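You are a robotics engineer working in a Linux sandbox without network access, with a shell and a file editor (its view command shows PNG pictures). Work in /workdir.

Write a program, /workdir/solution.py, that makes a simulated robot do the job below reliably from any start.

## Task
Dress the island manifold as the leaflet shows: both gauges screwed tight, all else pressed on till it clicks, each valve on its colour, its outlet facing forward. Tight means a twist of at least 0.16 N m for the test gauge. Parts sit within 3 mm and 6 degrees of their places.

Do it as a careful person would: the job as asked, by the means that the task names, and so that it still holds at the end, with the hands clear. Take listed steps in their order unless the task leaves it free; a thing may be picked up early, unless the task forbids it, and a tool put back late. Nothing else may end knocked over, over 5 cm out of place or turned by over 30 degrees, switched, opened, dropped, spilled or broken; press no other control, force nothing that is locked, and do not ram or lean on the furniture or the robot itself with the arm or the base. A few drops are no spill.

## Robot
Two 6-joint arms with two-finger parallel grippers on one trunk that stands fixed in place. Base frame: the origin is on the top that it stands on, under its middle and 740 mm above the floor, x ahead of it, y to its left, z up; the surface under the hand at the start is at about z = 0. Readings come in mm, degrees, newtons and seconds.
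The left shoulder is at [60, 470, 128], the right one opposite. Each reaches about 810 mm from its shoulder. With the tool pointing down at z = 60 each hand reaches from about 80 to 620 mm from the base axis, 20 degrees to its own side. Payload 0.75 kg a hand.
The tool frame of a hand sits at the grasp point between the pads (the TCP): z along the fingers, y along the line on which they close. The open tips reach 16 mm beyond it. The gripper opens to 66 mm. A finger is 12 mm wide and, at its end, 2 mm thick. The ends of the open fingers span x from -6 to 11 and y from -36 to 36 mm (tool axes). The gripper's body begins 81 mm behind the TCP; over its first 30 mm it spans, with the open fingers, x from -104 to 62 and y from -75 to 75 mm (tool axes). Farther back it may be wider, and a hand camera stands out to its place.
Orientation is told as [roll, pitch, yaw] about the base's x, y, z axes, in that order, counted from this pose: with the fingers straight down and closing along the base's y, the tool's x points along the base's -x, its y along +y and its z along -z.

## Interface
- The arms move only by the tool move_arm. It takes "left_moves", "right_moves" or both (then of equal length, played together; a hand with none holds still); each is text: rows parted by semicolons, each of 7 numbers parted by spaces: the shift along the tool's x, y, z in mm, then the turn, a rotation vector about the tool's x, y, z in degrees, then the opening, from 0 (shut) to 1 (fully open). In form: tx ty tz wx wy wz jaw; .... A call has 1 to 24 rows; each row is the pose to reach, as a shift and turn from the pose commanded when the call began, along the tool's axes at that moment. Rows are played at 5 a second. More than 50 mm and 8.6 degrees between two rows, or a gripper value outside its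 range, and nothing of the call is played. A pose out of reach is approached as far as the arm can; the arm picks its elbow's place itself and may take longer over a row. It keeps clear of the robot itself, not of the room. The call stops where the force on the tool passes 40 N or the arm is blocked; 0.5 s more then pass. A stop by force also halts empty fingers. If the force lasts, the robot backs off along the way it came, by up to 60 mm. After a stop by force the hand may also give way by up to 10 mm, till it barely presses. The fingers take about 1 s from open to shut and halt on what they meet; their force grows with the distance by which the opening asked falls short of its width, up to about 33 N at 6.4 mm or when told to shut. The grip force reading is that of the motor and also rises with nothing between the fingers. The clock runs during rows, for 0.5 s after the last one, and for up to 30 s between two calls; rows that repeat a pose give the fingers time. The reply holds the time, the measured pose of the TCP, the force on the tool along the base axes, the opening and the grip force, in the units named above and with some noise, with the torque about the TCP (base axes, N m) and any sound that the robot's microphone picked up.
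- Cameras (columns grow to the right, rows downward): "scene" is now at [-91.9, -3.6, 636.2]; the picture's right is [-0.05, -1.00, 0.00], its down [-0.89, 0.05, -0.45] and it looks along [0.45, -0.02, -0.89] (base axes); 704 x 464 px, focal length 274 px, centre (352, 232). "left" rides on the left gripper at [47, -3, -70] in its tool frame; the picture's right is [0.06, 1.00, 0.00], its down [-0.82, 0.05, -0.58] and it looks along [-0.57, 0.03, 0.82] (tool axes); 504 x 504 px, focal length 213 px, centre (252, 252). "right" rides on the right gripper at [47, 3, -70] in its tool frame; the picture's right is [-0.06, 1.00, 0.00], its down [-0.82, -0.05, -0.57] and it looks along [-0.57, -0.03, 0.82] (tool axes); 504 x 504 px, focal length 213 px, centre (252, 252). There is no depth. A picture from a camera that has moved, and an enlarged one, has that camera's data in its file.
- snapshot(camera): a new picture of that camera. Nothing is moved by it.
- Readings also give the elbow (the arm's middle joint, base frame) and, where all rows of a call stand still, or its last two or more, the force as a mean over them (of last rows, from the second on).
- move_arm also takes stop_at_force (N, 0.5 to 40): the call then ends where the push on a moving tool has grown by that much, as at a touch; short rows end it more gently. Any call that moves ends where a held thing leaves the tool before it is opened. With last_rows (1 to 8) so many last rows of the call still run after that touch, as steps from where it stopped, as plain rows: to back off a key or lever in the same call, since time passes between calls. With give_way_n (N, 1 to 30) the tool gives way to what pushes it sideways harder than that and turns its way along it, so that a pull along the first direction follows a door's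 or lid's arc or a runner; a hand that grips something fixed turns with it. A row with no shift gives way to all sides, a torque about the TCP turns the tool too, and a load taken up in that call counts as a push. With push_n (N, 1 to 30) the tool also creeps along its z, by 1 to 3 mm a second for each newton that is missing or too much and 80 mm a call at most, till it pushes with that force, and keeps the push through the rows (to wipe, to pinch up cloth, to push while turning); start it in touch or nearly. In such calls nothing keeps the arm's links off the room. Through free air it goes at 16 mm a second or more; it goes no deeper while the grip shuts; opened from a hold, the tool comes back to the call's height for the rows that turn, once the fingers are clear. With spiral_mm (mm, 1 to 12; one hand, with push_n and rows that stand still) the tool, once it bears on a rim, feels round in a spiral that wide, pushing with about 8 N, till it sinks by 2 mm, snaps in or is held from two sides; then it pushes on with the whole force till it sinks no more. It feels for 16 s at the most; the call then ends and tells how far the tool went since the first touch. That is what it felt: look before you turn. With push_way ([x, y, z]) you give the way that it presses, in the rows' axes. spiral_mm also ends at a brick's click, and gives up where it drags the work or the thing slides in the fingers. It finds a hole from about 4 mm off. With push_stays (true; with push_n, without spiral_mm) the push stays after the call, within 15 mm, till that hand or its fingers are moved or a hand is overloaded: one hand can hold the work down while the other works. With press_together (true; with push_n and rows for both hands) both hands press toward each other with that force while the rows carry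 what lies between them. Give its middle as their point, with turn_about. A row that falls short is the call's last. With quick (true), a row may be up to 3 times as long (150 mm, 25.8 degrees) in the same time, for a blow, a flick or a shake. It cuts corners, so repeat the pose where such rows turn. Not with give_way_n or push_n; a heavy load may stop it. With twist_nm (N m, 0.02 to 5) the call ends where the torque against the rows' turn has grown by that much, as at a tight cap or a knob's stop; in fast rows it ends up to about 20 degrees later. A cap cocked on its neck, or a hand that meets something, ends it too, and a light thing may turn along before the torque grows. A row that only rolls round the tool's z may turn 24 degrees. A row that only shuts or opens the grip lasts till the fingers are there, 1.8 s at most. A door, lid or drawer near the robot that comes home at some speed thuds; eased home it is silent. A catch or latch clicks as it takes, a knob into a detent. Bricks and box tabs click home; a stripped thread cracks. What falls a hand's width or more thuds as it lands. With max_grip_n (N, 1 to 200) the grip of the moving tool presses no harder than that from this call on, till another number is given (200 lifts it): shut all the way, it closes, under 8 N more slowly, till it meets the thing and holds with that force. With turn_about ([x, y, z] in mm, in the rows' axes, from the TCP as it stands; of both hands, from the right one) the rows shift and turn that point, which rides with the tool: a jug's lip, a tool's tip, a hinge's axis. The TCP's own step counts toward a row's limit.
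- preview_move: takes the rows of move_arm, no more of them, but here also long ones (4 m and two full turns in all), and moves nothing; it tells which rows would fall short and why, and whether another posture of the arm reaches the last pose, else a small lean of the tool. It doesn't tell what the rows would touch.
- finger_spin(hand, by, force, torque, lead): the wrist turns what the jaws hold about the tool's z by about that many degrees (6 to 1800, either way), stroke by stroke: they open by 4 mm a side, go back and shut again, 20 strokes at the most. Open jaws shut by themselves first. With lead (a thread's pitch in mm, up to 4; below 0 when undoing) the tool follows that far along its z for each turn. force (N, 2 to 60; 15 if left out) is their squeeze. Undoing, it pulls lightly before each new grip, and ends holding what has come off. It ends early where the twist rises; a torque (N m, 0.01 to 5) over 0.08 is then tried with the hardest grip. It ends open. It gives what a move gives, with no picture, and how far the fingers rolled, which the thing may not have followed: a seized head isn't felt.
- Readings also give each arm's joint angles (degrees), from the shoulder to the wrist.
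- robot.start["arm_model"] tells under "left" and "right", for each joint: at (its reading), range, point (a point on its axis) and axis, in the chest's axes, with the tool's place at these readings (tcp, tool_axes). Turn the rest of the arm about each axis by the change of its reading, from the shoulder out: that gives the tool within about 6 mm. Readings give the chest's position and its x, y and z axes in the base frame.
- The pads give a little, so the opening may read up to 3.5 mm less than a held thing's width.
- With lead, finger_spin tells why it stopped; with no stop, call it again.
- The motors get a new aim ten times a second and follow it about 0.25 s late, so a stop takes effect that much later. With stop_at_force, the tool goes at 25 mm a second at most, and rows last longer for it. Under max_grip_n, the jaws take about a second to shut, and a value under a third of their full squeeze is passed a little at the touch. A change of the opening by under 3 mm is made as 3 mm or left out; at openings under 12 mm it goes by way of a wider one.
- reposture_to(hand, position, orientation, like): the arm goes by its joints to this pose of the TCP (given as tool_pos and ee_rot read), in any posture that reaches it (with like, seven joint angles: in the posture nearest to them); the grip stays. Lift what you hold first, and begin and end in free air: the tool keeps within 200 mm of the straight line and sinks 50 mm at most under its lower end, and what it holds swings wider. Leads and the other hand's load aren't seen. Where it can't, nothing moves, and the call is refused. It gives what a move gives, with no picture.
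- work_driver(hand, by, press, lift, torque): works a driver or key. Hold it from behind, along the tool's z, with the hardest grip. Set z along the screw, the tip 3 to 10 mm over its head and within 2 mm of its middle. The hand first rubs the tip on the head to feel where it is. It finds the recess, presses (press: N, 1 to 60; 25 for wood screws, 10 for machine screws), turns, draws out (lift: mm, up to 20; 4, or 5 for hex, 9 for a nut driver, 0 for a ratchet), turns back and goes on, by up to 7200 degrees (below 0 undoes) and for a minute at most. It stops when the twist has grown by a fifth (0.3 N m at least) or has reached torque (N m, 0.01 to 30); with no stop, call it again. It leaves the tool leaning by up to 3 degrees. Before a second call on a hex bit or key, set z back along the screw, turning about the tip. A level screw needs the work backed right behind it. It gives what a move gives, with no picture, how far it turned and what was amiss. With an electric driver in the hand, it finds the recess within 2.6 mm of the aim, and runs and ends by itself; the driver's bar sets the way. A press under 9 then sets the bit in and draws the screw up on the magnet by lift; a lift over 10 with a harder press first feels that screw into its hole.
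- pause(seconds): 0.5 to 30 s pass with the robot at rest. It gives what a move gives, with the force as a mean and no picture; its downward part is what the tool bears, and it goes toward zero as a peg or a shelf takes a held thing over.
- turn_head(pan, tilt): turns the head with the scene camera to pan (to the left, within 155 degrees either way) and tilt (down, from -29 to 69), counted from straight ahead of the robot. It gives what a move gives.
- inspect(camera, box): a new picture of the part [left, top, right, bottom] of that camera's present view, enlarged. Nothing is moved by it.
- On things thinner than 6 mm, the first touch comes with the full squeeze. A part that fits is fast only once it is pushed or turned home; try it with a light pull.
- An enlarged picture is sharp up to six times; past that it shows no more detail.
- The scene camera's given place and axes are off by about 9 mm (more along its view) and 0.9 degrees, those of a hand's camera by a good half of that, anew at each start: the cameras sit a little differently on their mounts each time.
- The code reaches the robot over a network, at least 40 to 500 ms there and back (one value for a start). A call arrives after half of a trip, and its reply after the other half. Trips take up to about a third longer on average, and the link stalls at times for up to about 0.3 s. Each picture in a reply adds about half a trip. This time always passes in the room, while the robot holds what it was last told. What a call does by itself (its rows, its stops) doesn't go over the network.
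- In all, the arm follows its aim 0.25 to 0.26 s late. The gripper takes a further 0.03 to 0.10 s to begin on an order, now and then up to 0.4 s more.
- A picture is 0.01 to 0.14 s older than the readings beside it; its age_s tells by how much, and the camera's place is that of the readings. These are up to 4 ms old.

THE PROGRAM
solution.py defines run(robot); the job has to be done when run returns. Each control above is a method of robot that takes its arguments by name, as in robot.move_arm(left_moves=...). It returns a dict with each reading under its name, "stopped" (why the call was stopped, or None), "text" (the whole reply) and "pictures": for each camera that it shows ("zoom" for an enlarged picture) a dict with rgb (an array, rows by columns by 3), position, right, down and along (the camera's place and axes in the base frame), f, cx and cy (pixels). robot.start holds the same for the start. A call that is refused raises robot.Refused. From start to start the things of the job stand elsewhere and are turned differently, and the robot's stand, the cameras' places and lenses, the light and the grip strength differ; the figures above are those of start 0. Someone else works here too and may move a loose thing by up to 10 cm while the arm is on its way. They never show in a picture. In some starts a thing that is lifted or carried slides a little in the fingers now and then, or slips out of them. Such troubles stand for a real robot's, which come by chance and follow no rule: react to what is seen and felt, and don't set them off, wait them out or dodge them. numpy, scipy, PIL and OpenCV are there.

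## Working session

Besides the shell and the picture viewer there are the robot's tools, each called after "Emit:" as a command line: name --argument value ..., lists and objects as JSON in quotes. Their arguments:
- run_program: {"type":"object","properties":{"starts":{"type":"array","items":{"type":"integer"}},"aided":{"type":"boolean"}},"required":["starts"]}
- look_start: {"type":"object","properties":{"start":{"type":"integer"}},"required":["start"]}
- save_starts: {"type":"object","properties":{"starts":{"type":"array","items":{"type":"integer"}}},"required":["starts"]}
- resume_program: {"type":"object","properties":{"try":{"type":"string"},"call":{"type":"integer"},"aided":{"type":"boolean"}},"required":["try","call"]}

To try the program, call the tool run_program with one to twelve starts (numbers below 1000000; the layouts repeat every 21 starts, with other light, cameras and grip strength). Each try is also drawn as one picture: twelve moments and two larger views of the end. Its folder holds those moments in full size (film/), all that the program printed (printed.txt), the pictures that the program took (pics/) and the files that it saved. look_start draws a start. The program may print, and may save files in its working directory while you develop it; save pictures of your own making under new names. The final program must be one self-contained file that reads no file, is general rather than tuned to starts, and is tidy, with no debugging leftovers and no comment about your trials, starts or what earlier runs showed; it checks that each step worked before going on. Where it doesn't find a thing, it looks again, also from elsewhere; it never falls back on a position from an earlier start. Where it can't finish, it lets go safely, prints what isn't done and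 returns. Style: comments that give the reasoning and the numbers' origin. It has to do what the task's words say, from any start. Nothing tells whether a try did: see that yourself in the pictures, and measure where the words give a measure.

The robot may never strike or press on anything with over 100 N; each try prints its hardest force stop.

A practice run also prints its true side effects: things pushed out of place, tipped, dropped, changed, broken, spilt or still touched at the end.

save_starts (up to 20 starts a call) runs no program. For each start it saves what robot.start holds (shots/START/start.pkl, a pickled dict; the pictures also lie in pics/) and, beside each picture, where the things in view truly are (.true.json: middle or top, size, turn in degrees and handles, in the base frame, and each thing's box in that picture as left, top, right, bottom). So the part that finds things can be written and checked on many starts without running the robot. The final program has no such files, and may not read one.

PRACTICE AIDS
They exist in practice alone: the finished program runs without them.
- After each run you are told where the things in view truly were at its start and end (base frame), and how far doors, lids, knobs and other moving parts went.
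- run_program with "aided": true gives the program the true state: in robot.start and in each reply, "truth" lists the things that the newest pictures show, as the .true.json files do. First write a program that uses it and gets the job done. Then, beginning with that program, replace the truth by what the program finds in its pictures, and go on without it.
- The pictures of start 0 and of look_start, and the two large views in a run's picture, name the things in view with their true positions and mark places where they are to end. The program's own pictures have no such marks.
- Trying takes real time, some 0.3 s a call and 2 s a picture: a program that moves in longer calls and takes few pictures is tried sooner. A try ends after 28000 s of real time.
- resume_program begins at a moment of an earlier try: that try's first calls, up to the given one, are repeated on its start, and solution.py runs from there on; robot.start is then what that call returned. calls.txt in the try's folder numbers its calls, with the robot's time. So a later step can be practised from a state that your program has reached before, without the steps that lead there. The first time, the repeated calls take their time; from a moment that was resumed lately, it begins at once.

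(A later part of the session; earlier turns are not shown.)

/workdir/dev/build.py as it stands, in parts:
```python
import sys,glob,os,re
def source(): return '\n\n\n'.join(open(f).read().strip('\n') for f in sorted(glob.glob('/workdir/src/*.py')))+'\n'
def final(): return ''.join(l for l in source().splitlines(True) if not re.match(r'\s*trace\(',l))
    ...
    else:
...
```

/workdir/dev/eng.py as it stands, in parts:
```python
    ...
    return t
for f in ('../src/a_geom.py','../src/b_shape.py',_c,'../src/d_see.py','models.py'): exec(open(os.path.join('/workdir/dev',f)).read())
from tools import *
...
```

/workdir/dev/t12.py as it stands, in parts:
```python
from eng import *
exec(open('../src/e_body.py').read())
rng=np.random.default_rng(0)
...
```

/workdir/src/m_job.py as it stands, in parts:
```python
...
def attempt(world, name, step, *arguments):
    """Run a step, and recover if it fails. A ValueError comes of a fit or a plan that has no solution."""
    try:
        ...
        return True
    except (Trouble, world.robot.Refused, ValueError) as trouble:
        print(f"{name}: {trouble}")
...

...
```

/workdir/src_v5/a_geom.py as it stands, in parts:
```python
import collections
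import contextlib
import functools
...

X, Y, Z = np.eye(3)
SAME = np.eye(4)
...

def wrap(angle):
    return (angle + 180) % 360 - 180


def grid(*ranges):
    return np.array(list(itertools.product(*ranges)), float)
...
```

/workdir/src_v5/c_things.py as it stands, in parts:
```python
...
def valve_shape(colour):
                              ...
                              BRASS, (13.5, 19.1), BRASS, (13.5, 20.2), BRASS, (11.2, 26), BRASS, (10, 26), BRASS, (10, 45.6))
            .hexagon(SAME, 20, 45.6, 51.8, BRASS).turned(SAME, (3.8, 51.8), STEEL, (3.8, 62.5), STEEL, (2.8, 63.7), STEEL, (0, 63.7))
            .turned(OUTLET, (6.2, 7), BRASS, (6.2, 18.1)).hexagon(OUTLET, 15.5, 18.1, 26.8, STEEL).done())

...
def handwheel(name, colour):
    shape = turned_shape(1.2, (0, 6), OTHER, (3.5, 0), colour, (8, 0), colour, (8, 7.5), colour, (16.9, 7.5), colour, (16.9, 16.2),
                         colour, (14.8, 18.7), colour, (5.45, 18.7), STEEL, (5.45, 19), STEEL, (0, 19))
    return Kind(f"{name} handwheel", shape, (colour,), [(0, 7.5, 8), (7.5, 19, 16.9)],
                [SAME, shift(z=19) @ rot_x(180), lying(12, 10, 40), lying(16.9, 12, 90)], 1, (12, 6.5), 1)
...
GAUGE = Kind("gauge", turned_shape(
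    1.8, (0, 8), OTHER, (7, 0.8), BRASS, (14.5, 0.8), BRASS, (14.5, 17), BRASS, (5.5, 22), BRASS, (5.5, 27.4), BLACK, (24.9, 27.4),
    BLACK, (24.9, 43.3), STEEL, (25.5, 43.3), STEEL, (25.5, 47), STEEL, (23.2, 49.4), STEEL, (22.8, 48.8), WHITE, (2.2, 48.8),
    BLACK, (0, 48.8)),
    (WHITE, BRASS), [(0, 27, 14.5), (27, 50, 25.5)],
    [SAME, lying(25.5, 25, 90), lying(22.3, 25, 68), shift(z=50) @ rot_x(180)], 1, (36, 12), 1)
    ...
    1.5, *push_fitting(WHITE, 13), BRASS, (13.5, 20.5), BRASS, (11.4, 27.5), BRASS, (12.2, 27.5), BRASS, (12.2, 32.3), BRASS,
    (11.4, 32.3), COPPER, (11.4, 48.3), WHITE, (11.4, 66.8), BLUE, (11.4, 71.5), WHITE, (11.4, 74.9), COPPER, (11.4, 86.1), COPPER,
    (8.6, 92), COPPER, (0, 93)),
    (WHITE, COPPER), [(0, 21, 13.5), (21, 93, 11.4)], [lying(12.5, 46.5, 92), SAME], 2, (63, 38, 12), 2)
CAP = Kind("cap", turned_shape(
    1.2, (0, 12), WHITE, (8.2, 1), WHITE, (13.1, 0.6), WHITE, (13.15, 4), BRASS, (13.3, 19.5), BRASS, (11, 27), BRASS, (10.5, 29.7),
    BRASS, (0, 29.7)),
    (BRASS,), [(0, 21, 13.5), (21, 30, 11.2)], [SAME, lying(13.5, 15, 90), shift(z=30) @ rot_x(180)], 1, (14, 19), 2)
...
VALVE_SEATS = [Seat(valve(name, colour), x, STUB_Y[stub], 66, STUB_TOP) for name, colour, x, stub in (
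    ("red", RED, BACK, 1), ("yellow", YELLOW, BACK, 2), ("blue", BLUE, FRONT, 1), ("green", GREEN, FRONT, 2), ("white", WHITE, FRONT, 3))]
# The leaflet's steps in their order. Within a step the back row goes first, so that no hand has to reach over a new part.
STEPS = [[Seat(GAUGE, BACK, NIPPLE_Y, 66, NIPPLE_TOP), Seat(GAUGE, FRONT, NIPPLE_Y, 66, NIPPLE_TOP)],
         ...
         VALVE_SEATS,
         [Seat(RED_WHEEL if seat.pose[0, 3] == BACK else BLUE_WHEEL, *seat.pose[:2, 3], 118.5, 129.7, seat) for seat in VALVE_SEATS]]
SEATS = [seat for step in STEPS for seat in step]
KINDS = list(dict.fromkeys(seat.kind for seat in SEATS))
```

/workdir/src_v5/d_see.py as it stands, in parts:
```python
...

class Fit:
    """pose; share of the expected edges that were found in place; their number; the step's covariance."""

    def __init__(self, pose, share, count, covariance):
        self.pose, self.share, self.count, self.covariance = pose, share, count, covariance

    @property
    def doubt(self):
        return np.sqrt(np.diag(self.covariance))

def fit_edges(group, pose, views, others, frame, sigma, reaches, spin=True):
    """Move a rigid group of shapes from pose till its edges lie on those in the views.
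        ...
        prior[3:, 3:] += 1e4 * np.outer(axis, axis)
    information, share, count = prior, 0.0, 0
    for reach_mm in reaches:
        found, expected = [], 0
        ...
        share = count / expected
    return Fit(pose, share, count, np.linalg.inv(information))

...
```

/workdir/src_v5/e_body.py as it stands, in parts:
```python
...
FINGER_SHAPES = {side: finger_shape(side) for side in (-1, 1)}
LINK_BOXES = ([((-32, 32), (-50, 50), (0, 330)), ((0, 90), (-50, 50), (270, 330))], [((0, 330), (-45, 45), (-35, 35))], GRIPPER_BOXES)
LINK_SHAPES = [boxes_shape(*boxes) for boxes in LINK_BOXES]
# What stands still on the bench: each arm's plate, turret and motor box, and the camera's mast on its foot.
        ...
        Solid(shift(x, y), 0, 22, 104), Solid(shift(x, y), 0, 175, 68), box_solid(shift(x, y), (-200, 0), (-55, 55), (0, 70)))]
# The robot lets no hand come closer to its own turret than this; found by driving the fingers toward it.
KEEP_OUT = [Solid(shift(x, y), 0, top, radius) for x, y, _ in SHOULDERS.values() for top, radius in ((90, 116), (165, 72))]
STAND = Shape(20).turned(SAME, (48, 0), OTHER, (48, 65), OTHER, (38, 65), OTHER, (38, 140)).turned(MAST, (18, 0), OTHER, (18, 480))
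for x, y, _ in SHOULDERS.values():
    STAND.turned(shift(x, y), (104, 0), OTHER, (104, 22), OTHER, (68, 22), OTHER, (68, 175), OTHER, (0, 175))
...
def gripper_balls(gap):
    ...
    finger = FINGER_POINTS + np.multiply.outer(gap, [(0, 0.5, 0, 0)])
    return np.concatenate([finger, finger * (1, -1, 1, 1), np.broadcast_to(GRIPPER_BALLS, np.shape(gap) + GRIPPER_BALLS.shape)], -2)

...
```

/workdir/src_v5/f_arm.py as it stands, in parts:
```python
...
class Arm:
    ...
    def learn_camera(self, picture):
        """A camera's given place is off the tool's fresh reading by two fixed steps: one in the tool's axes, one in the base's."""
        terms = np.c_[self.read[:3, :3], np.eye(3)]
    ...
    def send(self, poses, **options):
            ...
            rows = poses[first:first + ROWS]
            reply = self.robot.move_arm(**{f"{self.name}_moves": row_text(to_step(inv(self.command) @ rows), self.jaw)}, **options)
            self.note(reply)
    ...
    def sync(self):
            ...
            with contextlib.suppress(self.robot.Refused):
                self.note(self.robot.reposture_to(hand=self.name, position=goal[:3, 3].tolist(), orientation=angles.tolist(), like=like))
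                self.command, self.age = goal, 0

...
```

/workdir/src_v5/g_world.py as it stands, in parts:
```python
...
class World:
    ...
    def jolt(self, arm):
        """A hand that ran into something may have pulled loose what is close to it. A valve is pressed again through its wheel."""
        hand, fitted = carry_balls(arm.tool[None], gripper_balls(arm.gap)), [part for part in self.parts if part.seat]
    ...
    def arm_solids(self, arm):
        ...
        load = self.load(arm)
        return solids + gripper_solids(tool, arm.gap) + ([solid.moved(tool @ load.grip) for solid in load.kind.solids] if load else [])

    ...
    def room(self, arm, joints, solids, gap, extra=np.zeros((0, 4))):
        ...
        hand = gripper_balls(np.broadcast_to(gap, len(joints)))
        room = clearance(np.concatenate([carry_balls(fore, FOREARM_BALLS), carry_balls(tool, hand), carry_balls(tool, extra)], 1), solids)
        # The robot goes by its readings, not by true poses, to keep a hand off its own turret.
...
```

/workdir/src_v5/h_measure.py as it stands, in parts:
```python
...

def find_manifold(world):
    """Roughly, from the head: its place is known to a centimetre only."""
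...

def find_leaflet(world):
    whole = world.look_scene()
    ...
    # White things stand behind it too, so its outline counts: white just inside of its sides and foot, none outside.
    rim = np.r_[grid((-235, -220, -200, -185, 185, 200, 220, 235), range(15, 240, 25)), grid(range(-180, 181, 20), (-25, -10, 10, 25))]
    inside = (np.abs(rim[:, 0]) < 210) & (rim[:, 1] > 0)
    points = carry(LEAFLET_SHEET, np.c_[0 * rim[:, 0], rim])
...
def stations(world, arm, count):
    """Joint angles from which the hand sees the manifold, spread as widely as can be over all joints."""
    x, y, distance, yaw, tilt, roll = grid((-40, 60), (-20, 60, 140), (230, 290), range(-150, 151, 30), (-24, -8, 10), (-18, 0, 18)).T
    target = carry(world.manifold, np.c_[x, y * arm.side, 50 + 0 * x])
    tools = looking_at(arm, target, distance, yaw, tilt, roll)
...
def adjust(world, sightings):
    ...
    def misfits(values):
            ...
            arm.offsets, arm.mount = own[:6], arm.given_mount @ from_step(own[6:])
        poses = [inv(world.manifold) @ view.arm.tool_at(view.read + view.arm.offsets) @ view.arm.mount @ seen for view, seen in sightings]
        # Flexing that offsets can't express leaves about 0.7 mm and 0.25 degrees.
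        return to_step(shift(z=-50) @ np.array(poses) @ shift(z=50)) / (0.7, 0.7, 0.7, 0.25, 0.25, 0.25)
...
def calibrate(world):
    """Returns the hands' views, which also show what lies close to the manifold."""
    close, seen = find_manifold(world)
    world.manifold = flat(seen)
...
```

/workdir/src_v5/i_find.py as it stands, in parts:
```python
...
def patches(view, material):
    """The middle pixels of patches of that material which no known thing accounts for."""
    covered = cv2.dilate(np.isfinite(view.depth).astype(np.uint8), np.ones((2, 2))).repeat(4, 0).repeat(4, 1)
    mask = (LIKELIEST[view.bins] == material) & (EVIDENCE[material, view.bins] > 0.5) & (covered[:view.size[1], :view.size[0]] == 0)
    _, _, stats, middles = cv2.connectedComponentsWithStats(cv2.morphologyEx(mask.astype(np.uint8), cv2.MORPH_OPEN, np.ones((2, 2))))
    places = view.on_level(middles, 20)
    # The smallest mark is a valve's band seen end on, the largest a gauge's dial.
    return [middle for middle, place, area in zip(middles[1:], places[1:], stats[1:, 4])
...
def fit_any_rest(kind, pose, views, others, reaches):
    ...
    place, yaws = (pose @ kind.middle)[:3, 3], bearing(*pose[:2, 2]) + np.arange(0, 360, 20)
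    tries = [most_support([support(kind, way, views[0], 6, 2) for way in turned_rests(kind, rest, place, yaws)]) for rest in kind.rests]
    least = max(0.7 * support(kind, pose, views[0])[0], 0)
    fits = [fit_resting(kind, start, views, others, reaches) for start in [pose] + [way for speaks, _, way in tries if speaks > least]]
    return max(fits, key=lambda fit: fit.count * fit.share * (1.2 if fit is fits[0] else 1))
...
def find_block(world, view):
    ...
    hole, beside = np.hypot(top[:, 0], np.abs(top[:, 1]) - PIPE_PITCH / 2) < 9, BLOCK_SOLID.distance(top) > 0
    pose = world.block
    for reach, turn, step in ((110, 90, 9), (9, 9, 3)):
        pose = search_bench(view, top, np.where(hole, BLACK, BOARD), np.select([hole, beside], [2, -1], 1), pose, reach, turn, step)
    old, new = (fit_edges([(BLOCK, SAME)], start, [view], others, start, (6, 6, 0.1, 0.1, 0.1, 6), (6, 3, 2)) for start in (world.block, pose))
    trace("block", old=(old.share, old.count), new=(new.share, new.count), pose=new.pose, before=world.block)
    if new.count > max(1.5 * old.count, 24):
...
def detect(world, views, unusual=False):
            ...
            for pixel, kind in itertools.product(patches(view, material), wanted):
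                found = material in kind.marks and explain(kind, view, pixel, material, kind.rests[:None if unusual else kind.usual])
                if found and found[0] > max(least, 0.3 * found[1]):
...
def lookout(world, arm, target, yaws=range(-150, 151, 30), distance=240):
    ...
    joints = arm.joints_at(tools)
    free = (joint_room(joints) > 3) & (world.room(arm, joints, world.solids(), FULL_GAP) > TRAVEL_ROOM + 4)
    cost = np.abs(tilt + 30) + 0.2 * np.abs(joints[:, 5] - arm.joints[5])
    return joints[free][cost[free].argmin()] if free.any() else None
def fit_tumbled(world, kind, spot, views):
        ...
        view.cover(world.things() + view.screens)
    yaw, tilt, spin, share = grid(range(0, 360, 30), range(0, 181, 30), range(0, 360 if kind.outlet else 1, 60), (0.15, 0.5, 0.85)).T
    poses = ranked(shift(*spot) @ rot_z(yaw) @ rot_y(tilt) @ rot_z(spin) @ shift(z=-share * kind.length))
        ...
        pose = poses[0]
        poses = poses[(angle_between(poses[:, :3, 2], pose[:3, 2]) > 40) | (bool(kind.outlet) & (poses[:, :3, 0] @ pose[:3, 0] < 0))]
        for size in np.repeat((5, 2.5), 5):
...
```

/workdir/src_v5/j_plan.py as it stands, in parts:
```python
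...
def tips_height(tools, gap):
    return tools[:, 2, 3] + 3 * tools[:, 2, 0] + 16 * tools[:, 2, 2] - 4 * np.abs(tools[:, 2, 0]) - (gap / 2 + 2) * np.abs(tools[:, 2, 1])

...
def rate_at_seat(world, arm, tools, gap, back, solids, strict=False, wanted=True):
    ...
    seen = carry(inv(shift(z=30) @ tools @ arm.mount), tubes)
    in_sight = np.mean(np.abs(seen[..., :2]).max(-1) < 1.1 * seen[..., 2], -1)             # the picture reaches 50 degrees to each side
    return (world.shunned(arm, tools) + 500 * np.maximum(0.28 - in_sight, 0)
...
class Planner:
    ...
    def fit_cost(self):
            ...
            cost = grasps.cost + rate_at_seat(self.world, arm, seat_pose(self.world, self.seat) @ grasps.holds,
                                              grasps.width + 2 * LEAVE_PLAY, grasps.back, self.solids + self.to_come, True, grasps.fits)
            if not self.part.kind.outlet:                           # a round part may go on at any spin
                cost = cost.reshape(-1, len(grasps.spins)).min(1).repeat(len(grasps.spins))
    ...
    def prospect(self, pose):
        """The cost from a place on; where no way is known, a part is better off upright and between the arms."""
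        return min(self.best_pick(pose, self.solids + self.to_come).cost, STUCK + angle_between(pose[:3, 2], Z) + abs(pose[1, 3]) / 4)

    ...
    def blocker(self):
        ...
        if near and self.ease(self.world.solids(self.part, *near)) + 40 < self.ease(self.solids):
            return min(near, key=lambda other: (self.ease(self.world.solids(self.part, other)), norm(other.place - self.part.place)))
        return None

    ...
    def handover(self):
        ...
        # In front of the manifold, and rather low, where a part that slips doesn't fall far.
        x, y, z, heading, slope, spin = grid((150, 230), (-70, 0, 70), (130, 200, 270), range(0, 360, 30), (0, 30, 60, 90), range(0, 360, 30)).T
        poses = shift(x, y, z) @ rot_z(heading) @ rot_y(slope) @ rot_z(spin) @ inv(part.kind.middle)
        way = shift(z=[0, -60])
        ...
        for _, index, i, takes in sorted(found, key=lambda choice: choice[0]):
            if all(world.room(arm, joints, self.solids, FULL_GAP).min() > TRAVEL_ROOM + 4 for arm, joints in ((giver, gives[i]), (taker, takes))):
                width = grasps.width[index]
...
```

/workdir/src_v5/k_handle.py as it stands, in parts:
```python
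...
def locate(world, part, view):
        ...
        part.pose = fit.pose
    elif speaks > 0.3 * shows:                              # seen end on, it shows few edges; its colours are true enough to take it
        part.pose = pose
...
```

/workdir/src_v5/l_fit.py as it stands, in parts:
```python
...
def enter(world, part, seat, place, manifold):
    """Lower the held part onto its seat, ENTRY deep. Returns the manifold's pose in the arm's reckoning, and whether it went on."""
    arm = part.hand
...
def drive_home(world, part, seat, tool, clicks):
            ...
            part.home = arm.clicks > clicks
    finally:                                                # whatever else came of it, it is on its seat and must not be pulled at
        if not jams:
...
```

```bash
cd /workdir/dev; python3 - <<'E'
from ed import *
import re,glob
# ---- header and leftovers
sub('a_geom.py','import collections\n','''"""Dress the island manifold as its leaflet shows.

The hands first measure the manifold, and by it the errors of their own arms. Each loose part is found by its colours and fitted
by its edges. Then, in the leaflet's order, it is taken, passed to the other hand if that one fits it better, lined up over its seat
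by sight, and screwed on till the wrist feels the twist, or pressed on till it clicks. Each step is checked, by picture, by the
fingers' gap or by the click, and what went wrong is looked for and done again.
"""

import collections
''')
sub('a_geom.py','''def wrap(angle):
    return (angle + 180) % 360 - 180


''','')
sub('a_geom.py','X, Y, Z = np.eye(3)','X, _, Z = np.eye(3)')
between('d_see.py','class Fit:','def fit_edges(','''class Fit:
    """A fitted pose, the share of the expected edges that were found in place, and their number."""

    def __init__(self, pose, share, count):
        self.pose, self.share, self.count = pose, share, count


''')
sub('d_see.py','    information, share, count = prior, 0.0, 0\n','    share, count = 0.0, 0\n')
sub('d_see.py','    return Fit(pose, share, count, np.linalg.inv(information))','    return Fit(pose, share, count)')
for f in glob.glob('/workdir/src/*.py'):
    s=open(f).read(); t=re.sub(r', doubt=\w+\.doubt','',s)
    if t!=s: open(f,'w').write(t)
sub('e_body.py','# The robot lets no hand come closer to its own turret than this; found by driving the fingers toward it.',
    '# The robot refuses to bring a hand closer to its own turret than this, as measured by the readings at which it halts.')
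# ---- the manifold is sought with the head turned otherwise, too
between('h_measure.py','def find_manifold(world):','def find_leaflet(','''def sight_manifold(world):
    """Its rough pose, from the head, whose own place is known to a centimetre only; None if it doesn't show."""
    whole = world.look_scene()
    pose = shift(330)                                       # the middle of where both arms reach
    for reach, turn, step in ((200, 30, 10), (12, 4, 3)):
        points, materials, _ = skin(MANIFOLD, carry(inv(pose), whole.eye), 50)
        pose = search_bench(whole, points, materials, 1, pose, reach, turn, step)
    close = world.look_scene(carry(pose, (0, 0, 40)), (250, 140))
    fit = fit_edges([(MANIFOLD, SAME)], pose, [close], [], pose, (15, 15, 8, 1, 1, 4), (8, 4, 2, 1.5))
    return fit.pose if fit.share > 0.4 else None


def find_manifold(world):
    """With the head as it stands, or else turned a little: its picture is wide enough to hold the bench all the same."""
    for turn in (None, {"pan": 0, "tilt": 55}, {"pan": 8, "tilt": 62}, {"pan": -8, "tilt": 62}):
        if turn:
            world.robot.turn_head(**turn)
        if (pose := sight_manifold(world)) is not None:
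            return pose
    raise Trouble("the manifold is not in sight")


''')
sub('h_measure.py','    close, seen = find_manifold(world)','    seen = find_manifold(world)')
sub('m_job.py','''A ValueError comes of a fit or a plan that has no solution."""''','''A ValueError or IndexError comes of a fit or a plan that has no solution."""''')
sub('m_job.py','world.robot.Refused, ValueError) as','world.robot.Refused, ValueError, IndexError) as')
# ---- long lines
sub('c_things.py','''            .hexagon(SAME, 20, 45.6, 51.8, BRASS).turned(SAME, (3.8''','''            .hexagon(SAME, 20, 45.6, 51.8, BRASS)
            .turned(SAME, (3.8''')
between('c_things.py','    shape = turned_shape(1.2, (0, 6), OTHER','    return Kind(f"{name} handwheel"','''    shape = turned_shape(1.2, (0, 6), OTHER, (3.5, 0), colour, (8, 0), colour, (8, 7.5), colour, (16.9, 7.5), colour,
                         (16.9, 16.2), colour, (14.8, 18.7), colour, (5.45, 18.7), STEEL, (5.45, 19), STEEL, (0, 19))
''')
between('c_things.py','    1.8, (0, 8), OTHER, (7, 0.8)','    (WHITE, BRASS), [(0, 27','''    1.8, (0, 8), OTHER, (7, 0.8), BRASS, (14.5, 0.8), BRASS, (14.5, 17), BRASS, (5.5, 22), BRASS, (5.5, 27.4), BLACK,
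    (24.9, 27.4), BLACK, (24.9, 43.3), STEEL, (25.5, 43.3), STEEL, (25.5, 47), STEEL, (23.2, 49.4), STEEL, (22.8, 48.8), WHITE,
    (2.2, 48.8), BLACK, (0, 48.8)),
''')
sub('c_things.py','''COPPER, (11.4, 86.1), COPPER,
    (8.6, 92)''','''COPPER,
    (11.4, 86.1), COPPER, (8.6, 92)''')
sub('c_things.py','''(11, 27), BRASS, (10.5, 29.7),
    BRASS, (0, 29.7)),''','''(11, 27), BRASS,
    (10.5, 29.7), BRASS, (0, 29.7)),''')
sub('c_things.py','''("yellow", YELLOW, BACK, 2), ("blue"''','''("yellow", YELLOW, BACK, 2),
    ("blue"''')
sub('c_things.py','''118.5, 129.7, seat) for seat in VALVE_SEATS]]''','''118.5, 129.7, seat)
          for seat in VALVE_SEATS]]''')
sub('e_body.py','''(270, 330))], [((0, 330), (-45, 45), (-35, 35))], GRIPPER_BOXES)''','''(270, 330))],
              [((0, 330), (-45, 45), (-35, 35))], GRIPPER_BOXES)''')
sub('e_body.py','''(38, 140)).turned(MAST, (18, 0), OTHER, (18, 480))''','''(38, 140))
STAND.turned(MAST, (18, 0), OTHER, (18, 480))''')
sub('e_body.py','''    return np.concatenate([finger, finger * (1, -1, 1, 1), np.broadcast_to(GRIPPER_BALLS, np.shape(gap) + GRIPPER_BALLS.shape)], -2)''',
'''    body = np.broadcast_to(GRIPPER_BALLS, np.shape(gap) + GRIPPER_BALLS.shape)
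    return np.concatenate([finger, finger * (1, -1, 1, 1), body], -2)''')
sub('f_arm.py','''by two fixed steps: one in the tool's axes, one in the base's."""''','''by two fixed steps, in the tool's axes and in the base's."""''')
sub('f_arm.py','''            reply = self.robot.move_arm(**{f"{self.name}_moves": row_text(to_step(inv(self.command) @ rows), self.jaw)}, **options)''',
'''            moves = {f"{self.name}_moves": row_text(to_step(inv(self.command) @ rows), self.jaw)}
            reply = self.robot.move_arm(**moves, **options)''')
sub('f_arm.py','''position=goal[:3, 3].tolist(), orientation=angles.tolist(), like=like))''','''position=goal[:3, 3].tolist(), orientation=angles.tolist(),
                                                  like=like))''')
sub('g_world.py','''what is close to it. A valve is pressed again through its wheel."""''','''what is near it. A valve is pressed through its wheel."""''')
sub('g_world.py','''        return solids + gripper_solids(tool, arm.gap) + ([solid.moved(tool @ load.grip) for solid in load.kind.solids] if load else [])''',
'''        held = [solid.moved(tool @ load.grip) for solid in load.kind.solids] if load else []
        return solids + gripper_solids(tool, arm.gap) + held''')
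sub('g_world.py','''        room = clearance(np.concatenate([carry_balls(fore, FOREARM_BALLS), carry_balls(tool, hand), carry_balls(tool, extra)], 1), solids)''',
'''        balls = np.concatenate([carry_balls(fore, FOREARM_BALLS), carry_balls(tool, hand), carry_balls(tool, extra)], 1)
        room = clearance(balls, solids)''')
sub('h_measure.py','''range(15, 240, 25)), grid(range(-180''','''range(15, 240, 25)),
                grid(range(-180''')
sub('h_measure.py','''(230, 290), range(-150, 151, 30), (-24''','''(230, 290),
                                           range(-150, 151, 30), (-24''')
sub('h_measure.py','''@ view.arm.mount @ seen for view, seen in sightings]''','''@ view.arm.mount @ seen
                 for view, seen in sightings]''')
between('i_find.py','    covered = cv2.dilate(','    places = view.on_level(middles, 20)','''    covered = cv2.dilate(np.isfinite(view.depth).astype(np.uint8), np.ones((2, 2))).repeat(4, 0).repeat(4, 1)
    coloured = (LIKELIEST[view.bins] == material) & (EVIDENCE[material, view.bins] > 0.5)
    mask = (coloured & (covered[:view.size[1], :view.size[0]] == 0)).astype(np.uint8)
    _, _, stats, middles = cv2.connectedComponentsWithStats(cv2.morphologyEx(mask, cv2.MORPH_OPEN, np.ones((2, 2))))
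''')
sub('i_find.py','''turned_rests(kind, rest, place, yaws)]) for rest in kind.rests]''','''turned_rests(kind, rest, place, yaws)])
             for rest in kind.rests]''')
sub('i_find.py','''    fits = [fit_resting(kind, start, views, others, reaches) for start in [pose] + [way for speaks, _, way in tries if speaks > least]]''',
'''    starts = [pose] + [way for speaks, _, way in tries if speaks > least]
    fits = [fit_resting(kind, start, views, others, reaches) for start in starts]''')
sub('i_find.py','''    pose = world.block
    for reach, turn, step in ((110, 90, 9), (9, 9, 3)):
        pose = search_bench(view, top, np.where(hole, BLACK, BOARD), np.select([hole, beside], [2, -1], 1), pose, reach, turn, step)
    old, new = (fit_edges([(BLOCK, SAME)], start, [view], others, start, (6, 6, 0.1, 0.1, 0.1, 6), (6, 3, 2)) for start in (world.block, pose))
''','''    materials, signs, pose = np.where(hole, BLACK, BOARD), np.select([hole, beside], [2, -1], 1), world.block
    for reach, turn, step in ((110, 90, 9), (9, 9, 3)):
        pose = search_bench(view, top, materials, signs, pose, reach, turn, step)
    old, new = (fit_edges([(BLOCK, SAME)], start, [view], others, start, (6, 6, 0.1, 0.1, 0.1, 6), (6, 3, 2))
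                for start in (world.block, pose))
''')
sub('i_find.py','''                found = material in kind.marks and explain(kind, view, pixel, material, kind.rests[:None if unusual else kind.usual])''',
'''                rests = kind.rests if unusual else kind.rests[:kind.usual]
                found = material in kind.marks and explain(kind, view, pixel, material, rests)''')
sub('i_find.py','''    yaw, tilt, spin, share = grid(range(0, 360, 30), range(0, 181, 30), range(0, 360 if kind.outlet else 1, 60), (0.15, 0.5, 0.85)).T''',
'''    spins = range(0, 360, 60) if kind.outlet else [0]
    yaw, tilt, spin, share = grid(range(0, 360, 30), range(0, 181, 30), spins, (0.15, 0.5, 0.85)).T''')
sub('i_find.py','''        poses = poses[(angle_between(poses[:, :3, 2], pose[:3, 2]) > 40) | (bool(kind.outlet) & (poses[:, :3, 0] @ pose[:3, 0] < 0))]''',
'''        other_side = bool(kind.outlet) & (poses[:, :3, 0] @ pose[:3, 0] < 0)
        poses = poses[(angle_between(poses[:, :3, 2], pose[:3, 2]) > 40) | other_side]''')
sub('j_plan.py','''    return tools[:, 2, 3] + 3 * tools[:, 2, 0] + 16 * tools[:, 2, 2] - 4 * np.abs(tools[:, 2, 0]) - (gap / 2 + 2) * np.abs(tools[:, 2, 1])''',
'''    """The height of the lowest corner of the fingers' ends, as FINGER has them."""
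    x, y, z, height = tools[:, 2].T
    return height + 3 * x + 16 * z - 4 * np.abs(x) - (gap / 2 + 2) * np.abs(y)''')
sub('j_plan.py','''-1)             # the picture reaches 50 degrees to each side''','''-1)     # the picture reaches 50 degrees to each side''')
sub('j_plan.py','''grasps.back, self.solids + self.to_come, True, grasps.fits)''','''grasps.back, self.solids + self.to_come,
                                              True, grasps.fits)''')
sub('j_plan.py','''        return min(self.best_pick(pose, self.solids + self.to_come).cost, STUCK + angle_between(pose[:3, 2], Z) + abs(pose[1, 3]) / 4)''',
'''        guess = STUCK + angle_between(pose[:3, 2], Z) + abs(pose[1, 3]) / 4
        return min(self.best_pick(pose, self.solids + self.to_come).cost, guess)''')
sub('j_plan.py','''            return min(near, key=lambda other: (self.ease(self.world.solids(self.part, other)), norm(other.place - self.part.place)))''',
'''            return min(near, key=lambda other: (self.ease(self.world.solids(self.part, other)),
                                                norm(other.place - self.part.place)))''')
sub('j_plan.py','''(130, 200, 270), range(0, 360, 30), (0, 30''','''(130, 200, 270),
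                                             range(0, 360, 30), (0, 30''')
sub('j_plan.py','''TRAVEL_ROOM + 4 for arm, joints in ((giver''','''TRAVEL_ROOM + 4
                   for arm, joints in ((giver''')
sub('k_handle.py','# seen end on, it shows few edges; its colours are true enough to take it','# seen end on it shows few edges, so its colours have to do')
sub('l_fit.py','''Returns the manifold's pose in the arm's reckoning, and whether it went on."""''','''Returns the manifold's pose as the arm has it, and whether it went on."""''')
sub('l_fit.py','# whatever else came of it, it is on its seat and must not be pulled at','# come what may, a part on its seat must not be pulled at')
E
python3 lint.py 130; python3 build.py final; grep -n -i -E "trace|LOG|traceback|start [0-9]|run [0-9]|trial|earlier|debug|open\(" ../solution.py | head; sed -n 1,12p ../solution.py
```

```text
undefined []
Counter({110: 127, 120: 113, 130: 10})
a_geom:4:by its edges. Then, in the leaflet's order, it is taken, passed to the other hand if that one fits it better, lined up over its seat
2602 lines
479:    """Share of red, share of blue and log brightness. The small floor calms the grain in dark pixels."""
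481:    return np.stack([(colour[..., 0] + 0.03) / total, (colour[..., 2] + 0.03) / total, np.log(total / 2.55)], -1)
490:    """Log likelihood of each colour bin under each material. WOOD and OTHER stand for any background."""
499:    return np.log(density + 0.15).astype(np.float32)
1426:    _, _, stats, middles = cv2.connectedComponentsWithStats(cv2.morphologyEx(mask, cv2.MORPH_OPEN, np.ones((2, 2))))
"""Dress the island manifold as its leaflet shows.

The hands first measure the manifold, and by it the errors of their own arms. Each loose part is found by its colours and fitted
by its edges. Then, in the leaflet's order, it is taken, passed to the other hand if that one fits it better, lined up over its seat
by sight, and screwed on till the wrist feels the twist, or pressed on till it clicks. Each step is checked, by picture, by the
fingers' gap or by the click, and what went wrong is looked for and done again.
"""

import collections
import contextlib
import functools
import heapq
```

```bash
cd /workdir/dev; python3 - <<'E'
from ed import *
between('a_geom.py','The hands first measure','"""\n\nimport','''The hands first measure the manifold, and by it the errors of their own arms. Each loose part is found by its colours and
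fitted by its edges. Then, in the leaflet's order, it is taken, passed to the other hand if that one fits it better, lined up
over its seat by sight, and screwed on till the wrist feels the twist, or pressed on till it clicks. Each step is checked, by
picture, by the fingers' gap or by the click, and what went wrong is looked for and done again.
''')
E
cat > headtest.py <<'E'
_sm=sight_manifold; _k=[0]
def sight_manifold(world):
    _k[0]+=1
    skip=1+int(abs(world.robot.start['left_tool_pos'][0])*10)%3
    if _k[0]<=skip: return None
    print('skipped',skip); return _sm(world)
def dress(w):
    print('parts',len(w.parts),'manifold',np.round(w.manifold[:2,3]),'leaflet',np.round(w.leaflet[:2,3]))
    fill(w,SEATS[0])
E
python3 lint.py 130; python3 build.py rec.py headtest.py
```

```text
undefined []
Counter({110: 127, 120: 114, 130: 9})
2696 lines
```

Emit:
run_program --starts '[76,78,81]'

```text
start 76: the program ran to its end; ended at 287 s after 143 calls; force stops 0; side effects: none; picture: runs/037_start76/film.png
truly, at the start (base frame, mm): red banded valve middle [590.0, 307.0, 12.0], turned -117.0 degrees; red handwheel middle [78.0, -186.0, 10.0], turned 164.0 degrees; yellow banded valve middle [439.0, 154.0, 12.0], turned 106.0 degrees; red handwheel middle [441.0, -92.0, 10.0], turned -69.0 degrees; blue banded valve middle [153.0, 268.0, 12.0], turned -4.0 degrees; blue handwheel middle [234.0, -339.0, 10.0], turned -178.0 degrees; green banded valve middle [136.0, 91.0, 12.0], turned 111.0 degrees; blue handwheel middle [280.0, -434.0, 10.0], turned 3.0 degrees; white banded valve middle [227.0, 535.0, 12.0], turned -21.0 degrees; blue handwheel middle [172.0, -17.0, 10.0], turned -169.0 degrees; test gauge middle [150.0, -169.0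, 25.0], turned -16.0 degrees; water hammer arrester middle [498.0, 304.0, 13.0], turned 57.0 degrees; red supply pipe middle [365.0, 296.0, 61.0], turned -112.0 degrees; test gauge middle [296.0, -233.0, 25.0], turned 20.0 degrees; water hammer arrester middle [516.0, -270.0, 13.0], turned -112.0 degrees; blue supply pipe middle [344.0, 245.0, 61.0], turned -112.0 degrees
truly, at the end (base frame, mm): red banded valve middle [590.0, 307.0, 12.0], turned -117.0 degrees; red handwheel middle [78.0, -186.0, 10.0], turned 164.0 degrees; yellow banded valve middle [439.0, 154.0, 12.0], turned 106.0 degrees; red handwheel middle [441.0, -92.0, 10.0], turned -69.0 degrees; blue banded valve middle [153.0, 268.0, 12.0], turned -4.0 degrees; blue handwheel middle [234.0, -339.0, 10.0], turned -178.0 degrees; green banded valve middle [136.0, 91.0, 12.0], turned 111.0 degrees; blue handwheel middle [280.0, -434.0, 10.0], turned 3.0 degrees; white banded valve middle [227.0, 535.0, 12.0], turned -21.0 degrees; blue handwheel middle [172.0, -17.0, 10.0], turned -169.0 degrees; test gauge middle [362.0, 100.0, 91.0], turned -57.0 degrees; water hammer arrester middle [498.0, 304.0, 13.0], turned 57.0 degrees; red supply pipe middle [365.0, 296.0, 61.0], turned -112.0 degrees; test gauge middle [296.0, -233.0, 25.0], turned 20.0 degrees; water hammer arrester middle [516.0, -270.0, 13.0], turned -112.0 degrees; blue supply pipe middle [344.0, 245.0, 61.0], turned -112.0 degrees
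7 skipped 1
47 parts 17 manifold [323.   7.] leaflet [509.  22.]
143 Not done: front gauge, back red pipe, front blue pipe, back cap, back arrester, front arrester, back red valve
calls 143 pics 43 sim 287 cpu 60 real 237

start 78: the program ran to its end; ended at 267 s after 130 calls; force stops 0; side effects: none; picture: runs/037_start78/film.png
truly, at the start (base frame, mm): red banded valve middle [384.0, 462.0, 12.0], turned 133.0 degrees; red handwheel middle [551.0, -348.0, 10.0], turned -178.0 degrees; yellow banded valve middle [201.0, 131.0, 12.0], turned 20.0 degrees; red handwheel middle [168.0, 41.0, 10.0], turned -49.0 degrees; blue banded valve middle [497.0, 335.0, 12.0], turned 88.0 degrees; blue handwheel middle [388.0, -327.0, 10.0], turned 28.0 degrees; green banded valve middle [119.0, 317.0, 12.0], turned 132.0 degrees; blue handwheel middle [288.0, -306.0, 10.0], turned 175.0 degrees; white banded valve middle [308.0, 385.0, 12.0], turned -15.0 degrees; blue handwheel middle [207.0, -214.0, 10.0], turned -119.0 degrees; test gauge middle [424.0, -236.0, 25.0], turned 79.0 degrees; water hammer arrester middle [288.0, 265.0, 13.0], turned 140.0 degrees; red supply pipe middle [394.0, 315.0, 61.0], turned -90.0 degrees; test gauge middle [256.0, -479.0, 25.0], turned 4.0 degrees; water hammer arrester middle [146.0, -336.0, 13.0], turned -23.0 degrees; blue supply pipe middle [394.0, 259.0, 61.0], turned -90.0 degrees
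truly, at the end (base frame, mm): red banded valve middle [384.0, 462.0, 12.0], turned 133.0 degrees; red handwheel middle [551.0, -348.0, 10.0], turned -178.0 degrees; yellow banded valve middle [201.0, 131.0, 12.0], turned 20.0 degrees; red handwheel middle [168.0, 41.0, 10.0], turned -49.0 degrees; blue banded valve middle [497.0, 335.0, 12.0], turned 88.0 degrees; blue handwheel middle [388.0, -327.0, 10.0], turned 28.0 degrees; green banded valve middle [119.0, 317.0, 12.0], turned 132.0 degrees; blue handwheel middle [288.0, -306.0, 10.0], turned 175.0 degrees; white banded valve middle [308.0, 385.0, 12.0], turned -15.0 degrees; blue handwheel middle [207.0, -214.0, 10.0], turned -119.0 degrees; test gauge middle [362.0, 100.0, 91.0], turned -167.0 degrees; water hammer arrester middle [288.0, 265.0, 13.0], turned 140.0 degrees; red supply pipe middle [394.0, 315.0, 61.0], turned -90.0 degrees; test gauge middle [256.0, -479.0, 25.0], turned 4.0 degrees; water hammer arrester middle [146.0, -336.0, 13.0], turned -23.0 degrees; blue supply pipe middle [394.0, 259.0, 61.0], turned -90.0 degrees
9 skipped 3
50 parts 17 manifold [316.  11.] leaflet [439.  41.]
130 Not done: front gauge, back red pipe, front blue pipe, back cap, back arrester, front arrester, back red valve
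calls 130 pics 41 sim 267 cpu 52 real 224

start 81: the program ran to its end; ended at 427 s after 221 calls; force stops 0; side effects: none; picture: runs/037_start81/film.png
truly, at the start (base frame, mm): red banded valve middle [520.0, 299.0, 12.0], turned -115.0 degrees; red handwheel middle [272.0, -395.0, 10.0], turned -134.0 degrees; yellow banded valve middle [245.0, 250.0, 12.0], turned 116.0 degrees; red handwheel middle [284.0, -279.0, 10.0], turned 26.0 degrees; blue banded valve middle [434.0, 206.0, 12.0], turned 123.0 degrees; blue handwheel middle [107.0, -307.0, 10.0], turned -142.0 degrees; green banded valve middle [162.0, 55.0, 12.0], turned -143.0 degrees; blue handwheel middle [199.0, -519.0, 10.0], turned -81.0 degrees; white banded valve middle [293.0, 450.0, 12.0], turned -44.0 degrees; blue handwheel middle [349.0, -228.0, 10.0], turned 56.0 degrees; test gauge middle [485.0, -343.0, 25.0], turned 4.0 degrees; water hammer arrester middle [93.0, 261.0, 13.0], turned 92.0 degrees; red supply pipe middle [405.0, 418.0, 61.0], turned -68.0 degrees; test gauge middle [211.0, -167.0, 25.0], turned -79.0 degrees; water hammer arrester middle [368.0, -360.0, 13.0], turned -129.0 degrees; blue supply pipe middle [426.0, 367.0, 61.0], turned -68.0 degrees
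truly, at the end (base frame, mm): red banded valve middle [520.0, 299.0, 12.0], turned -115.0 degrees; red handwheel middle [272.0, -395.0, 10.0], turned -134.0 degrees; yellow banded valve middle [245.0, 250.0, 12.0], turned 116.0 degrees; red handwheel middle [284.0, -279.0, 10.0], turned 26.0 degrees; blue banded valve middle [434.0, 206.0, 12.0], turned 123.0 degrees; blue handwheel middle [107.0, -307.0, 10.0], turned -142.0 degrees; green banded valve middle [163.0, 55.0, 12.0], turned -140.0 degrees; blue handwheel middle [199.0, -519.0, 10.0], turned -81.0 degrees; white banded valve middle [293.0, 450.0, 12.0], turned -44.0 degrees; blue handwheel middle [349.0, -228.0, 10.0], turned 56.0 degrees; test gauge middle [485.0, -343.0, 25.0], turned 4.0 degrees; water hammer arrester middle [93.0, 261.0, 13.0], turned 92.0 degrees; red supply pipe middle [405.0, 418.0, 61.0], turned -68.0 degrees; test gauge middle [362.0, 100.0, 91.0], turned -55.0 degrees; water hammer arrester middle [368.0, -360.0, 13.0], turned -129.0 degrees; blue supply pipe middle [426.0, 367.0, 61.0], turned -68.0 degrees
7 skipped 1
47 parts 17 manifold [319.  13.] leaflet [496.  19.]
78 back gauge: the left arm was stopped: stopped in row 6 (left hand): the held thing left the tool; the commande
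221 Not done: front gauge, back red pipe, front blue pipe, back cap, back arrester, front arrester, back red valve
calls 221 pics 78 sim 427 cpu 82 real 341
```

```bash
cd /workdir/dev; python3 build.py final; cp ../solution.py ../final_v1.py; rm -rf ../src_v6; cp -r ../src ../src_v6; md5sum ../solution.py
```

```text
2602 lines
806676c68435a5ece51d8733523bc7cf  ../solution.py
```

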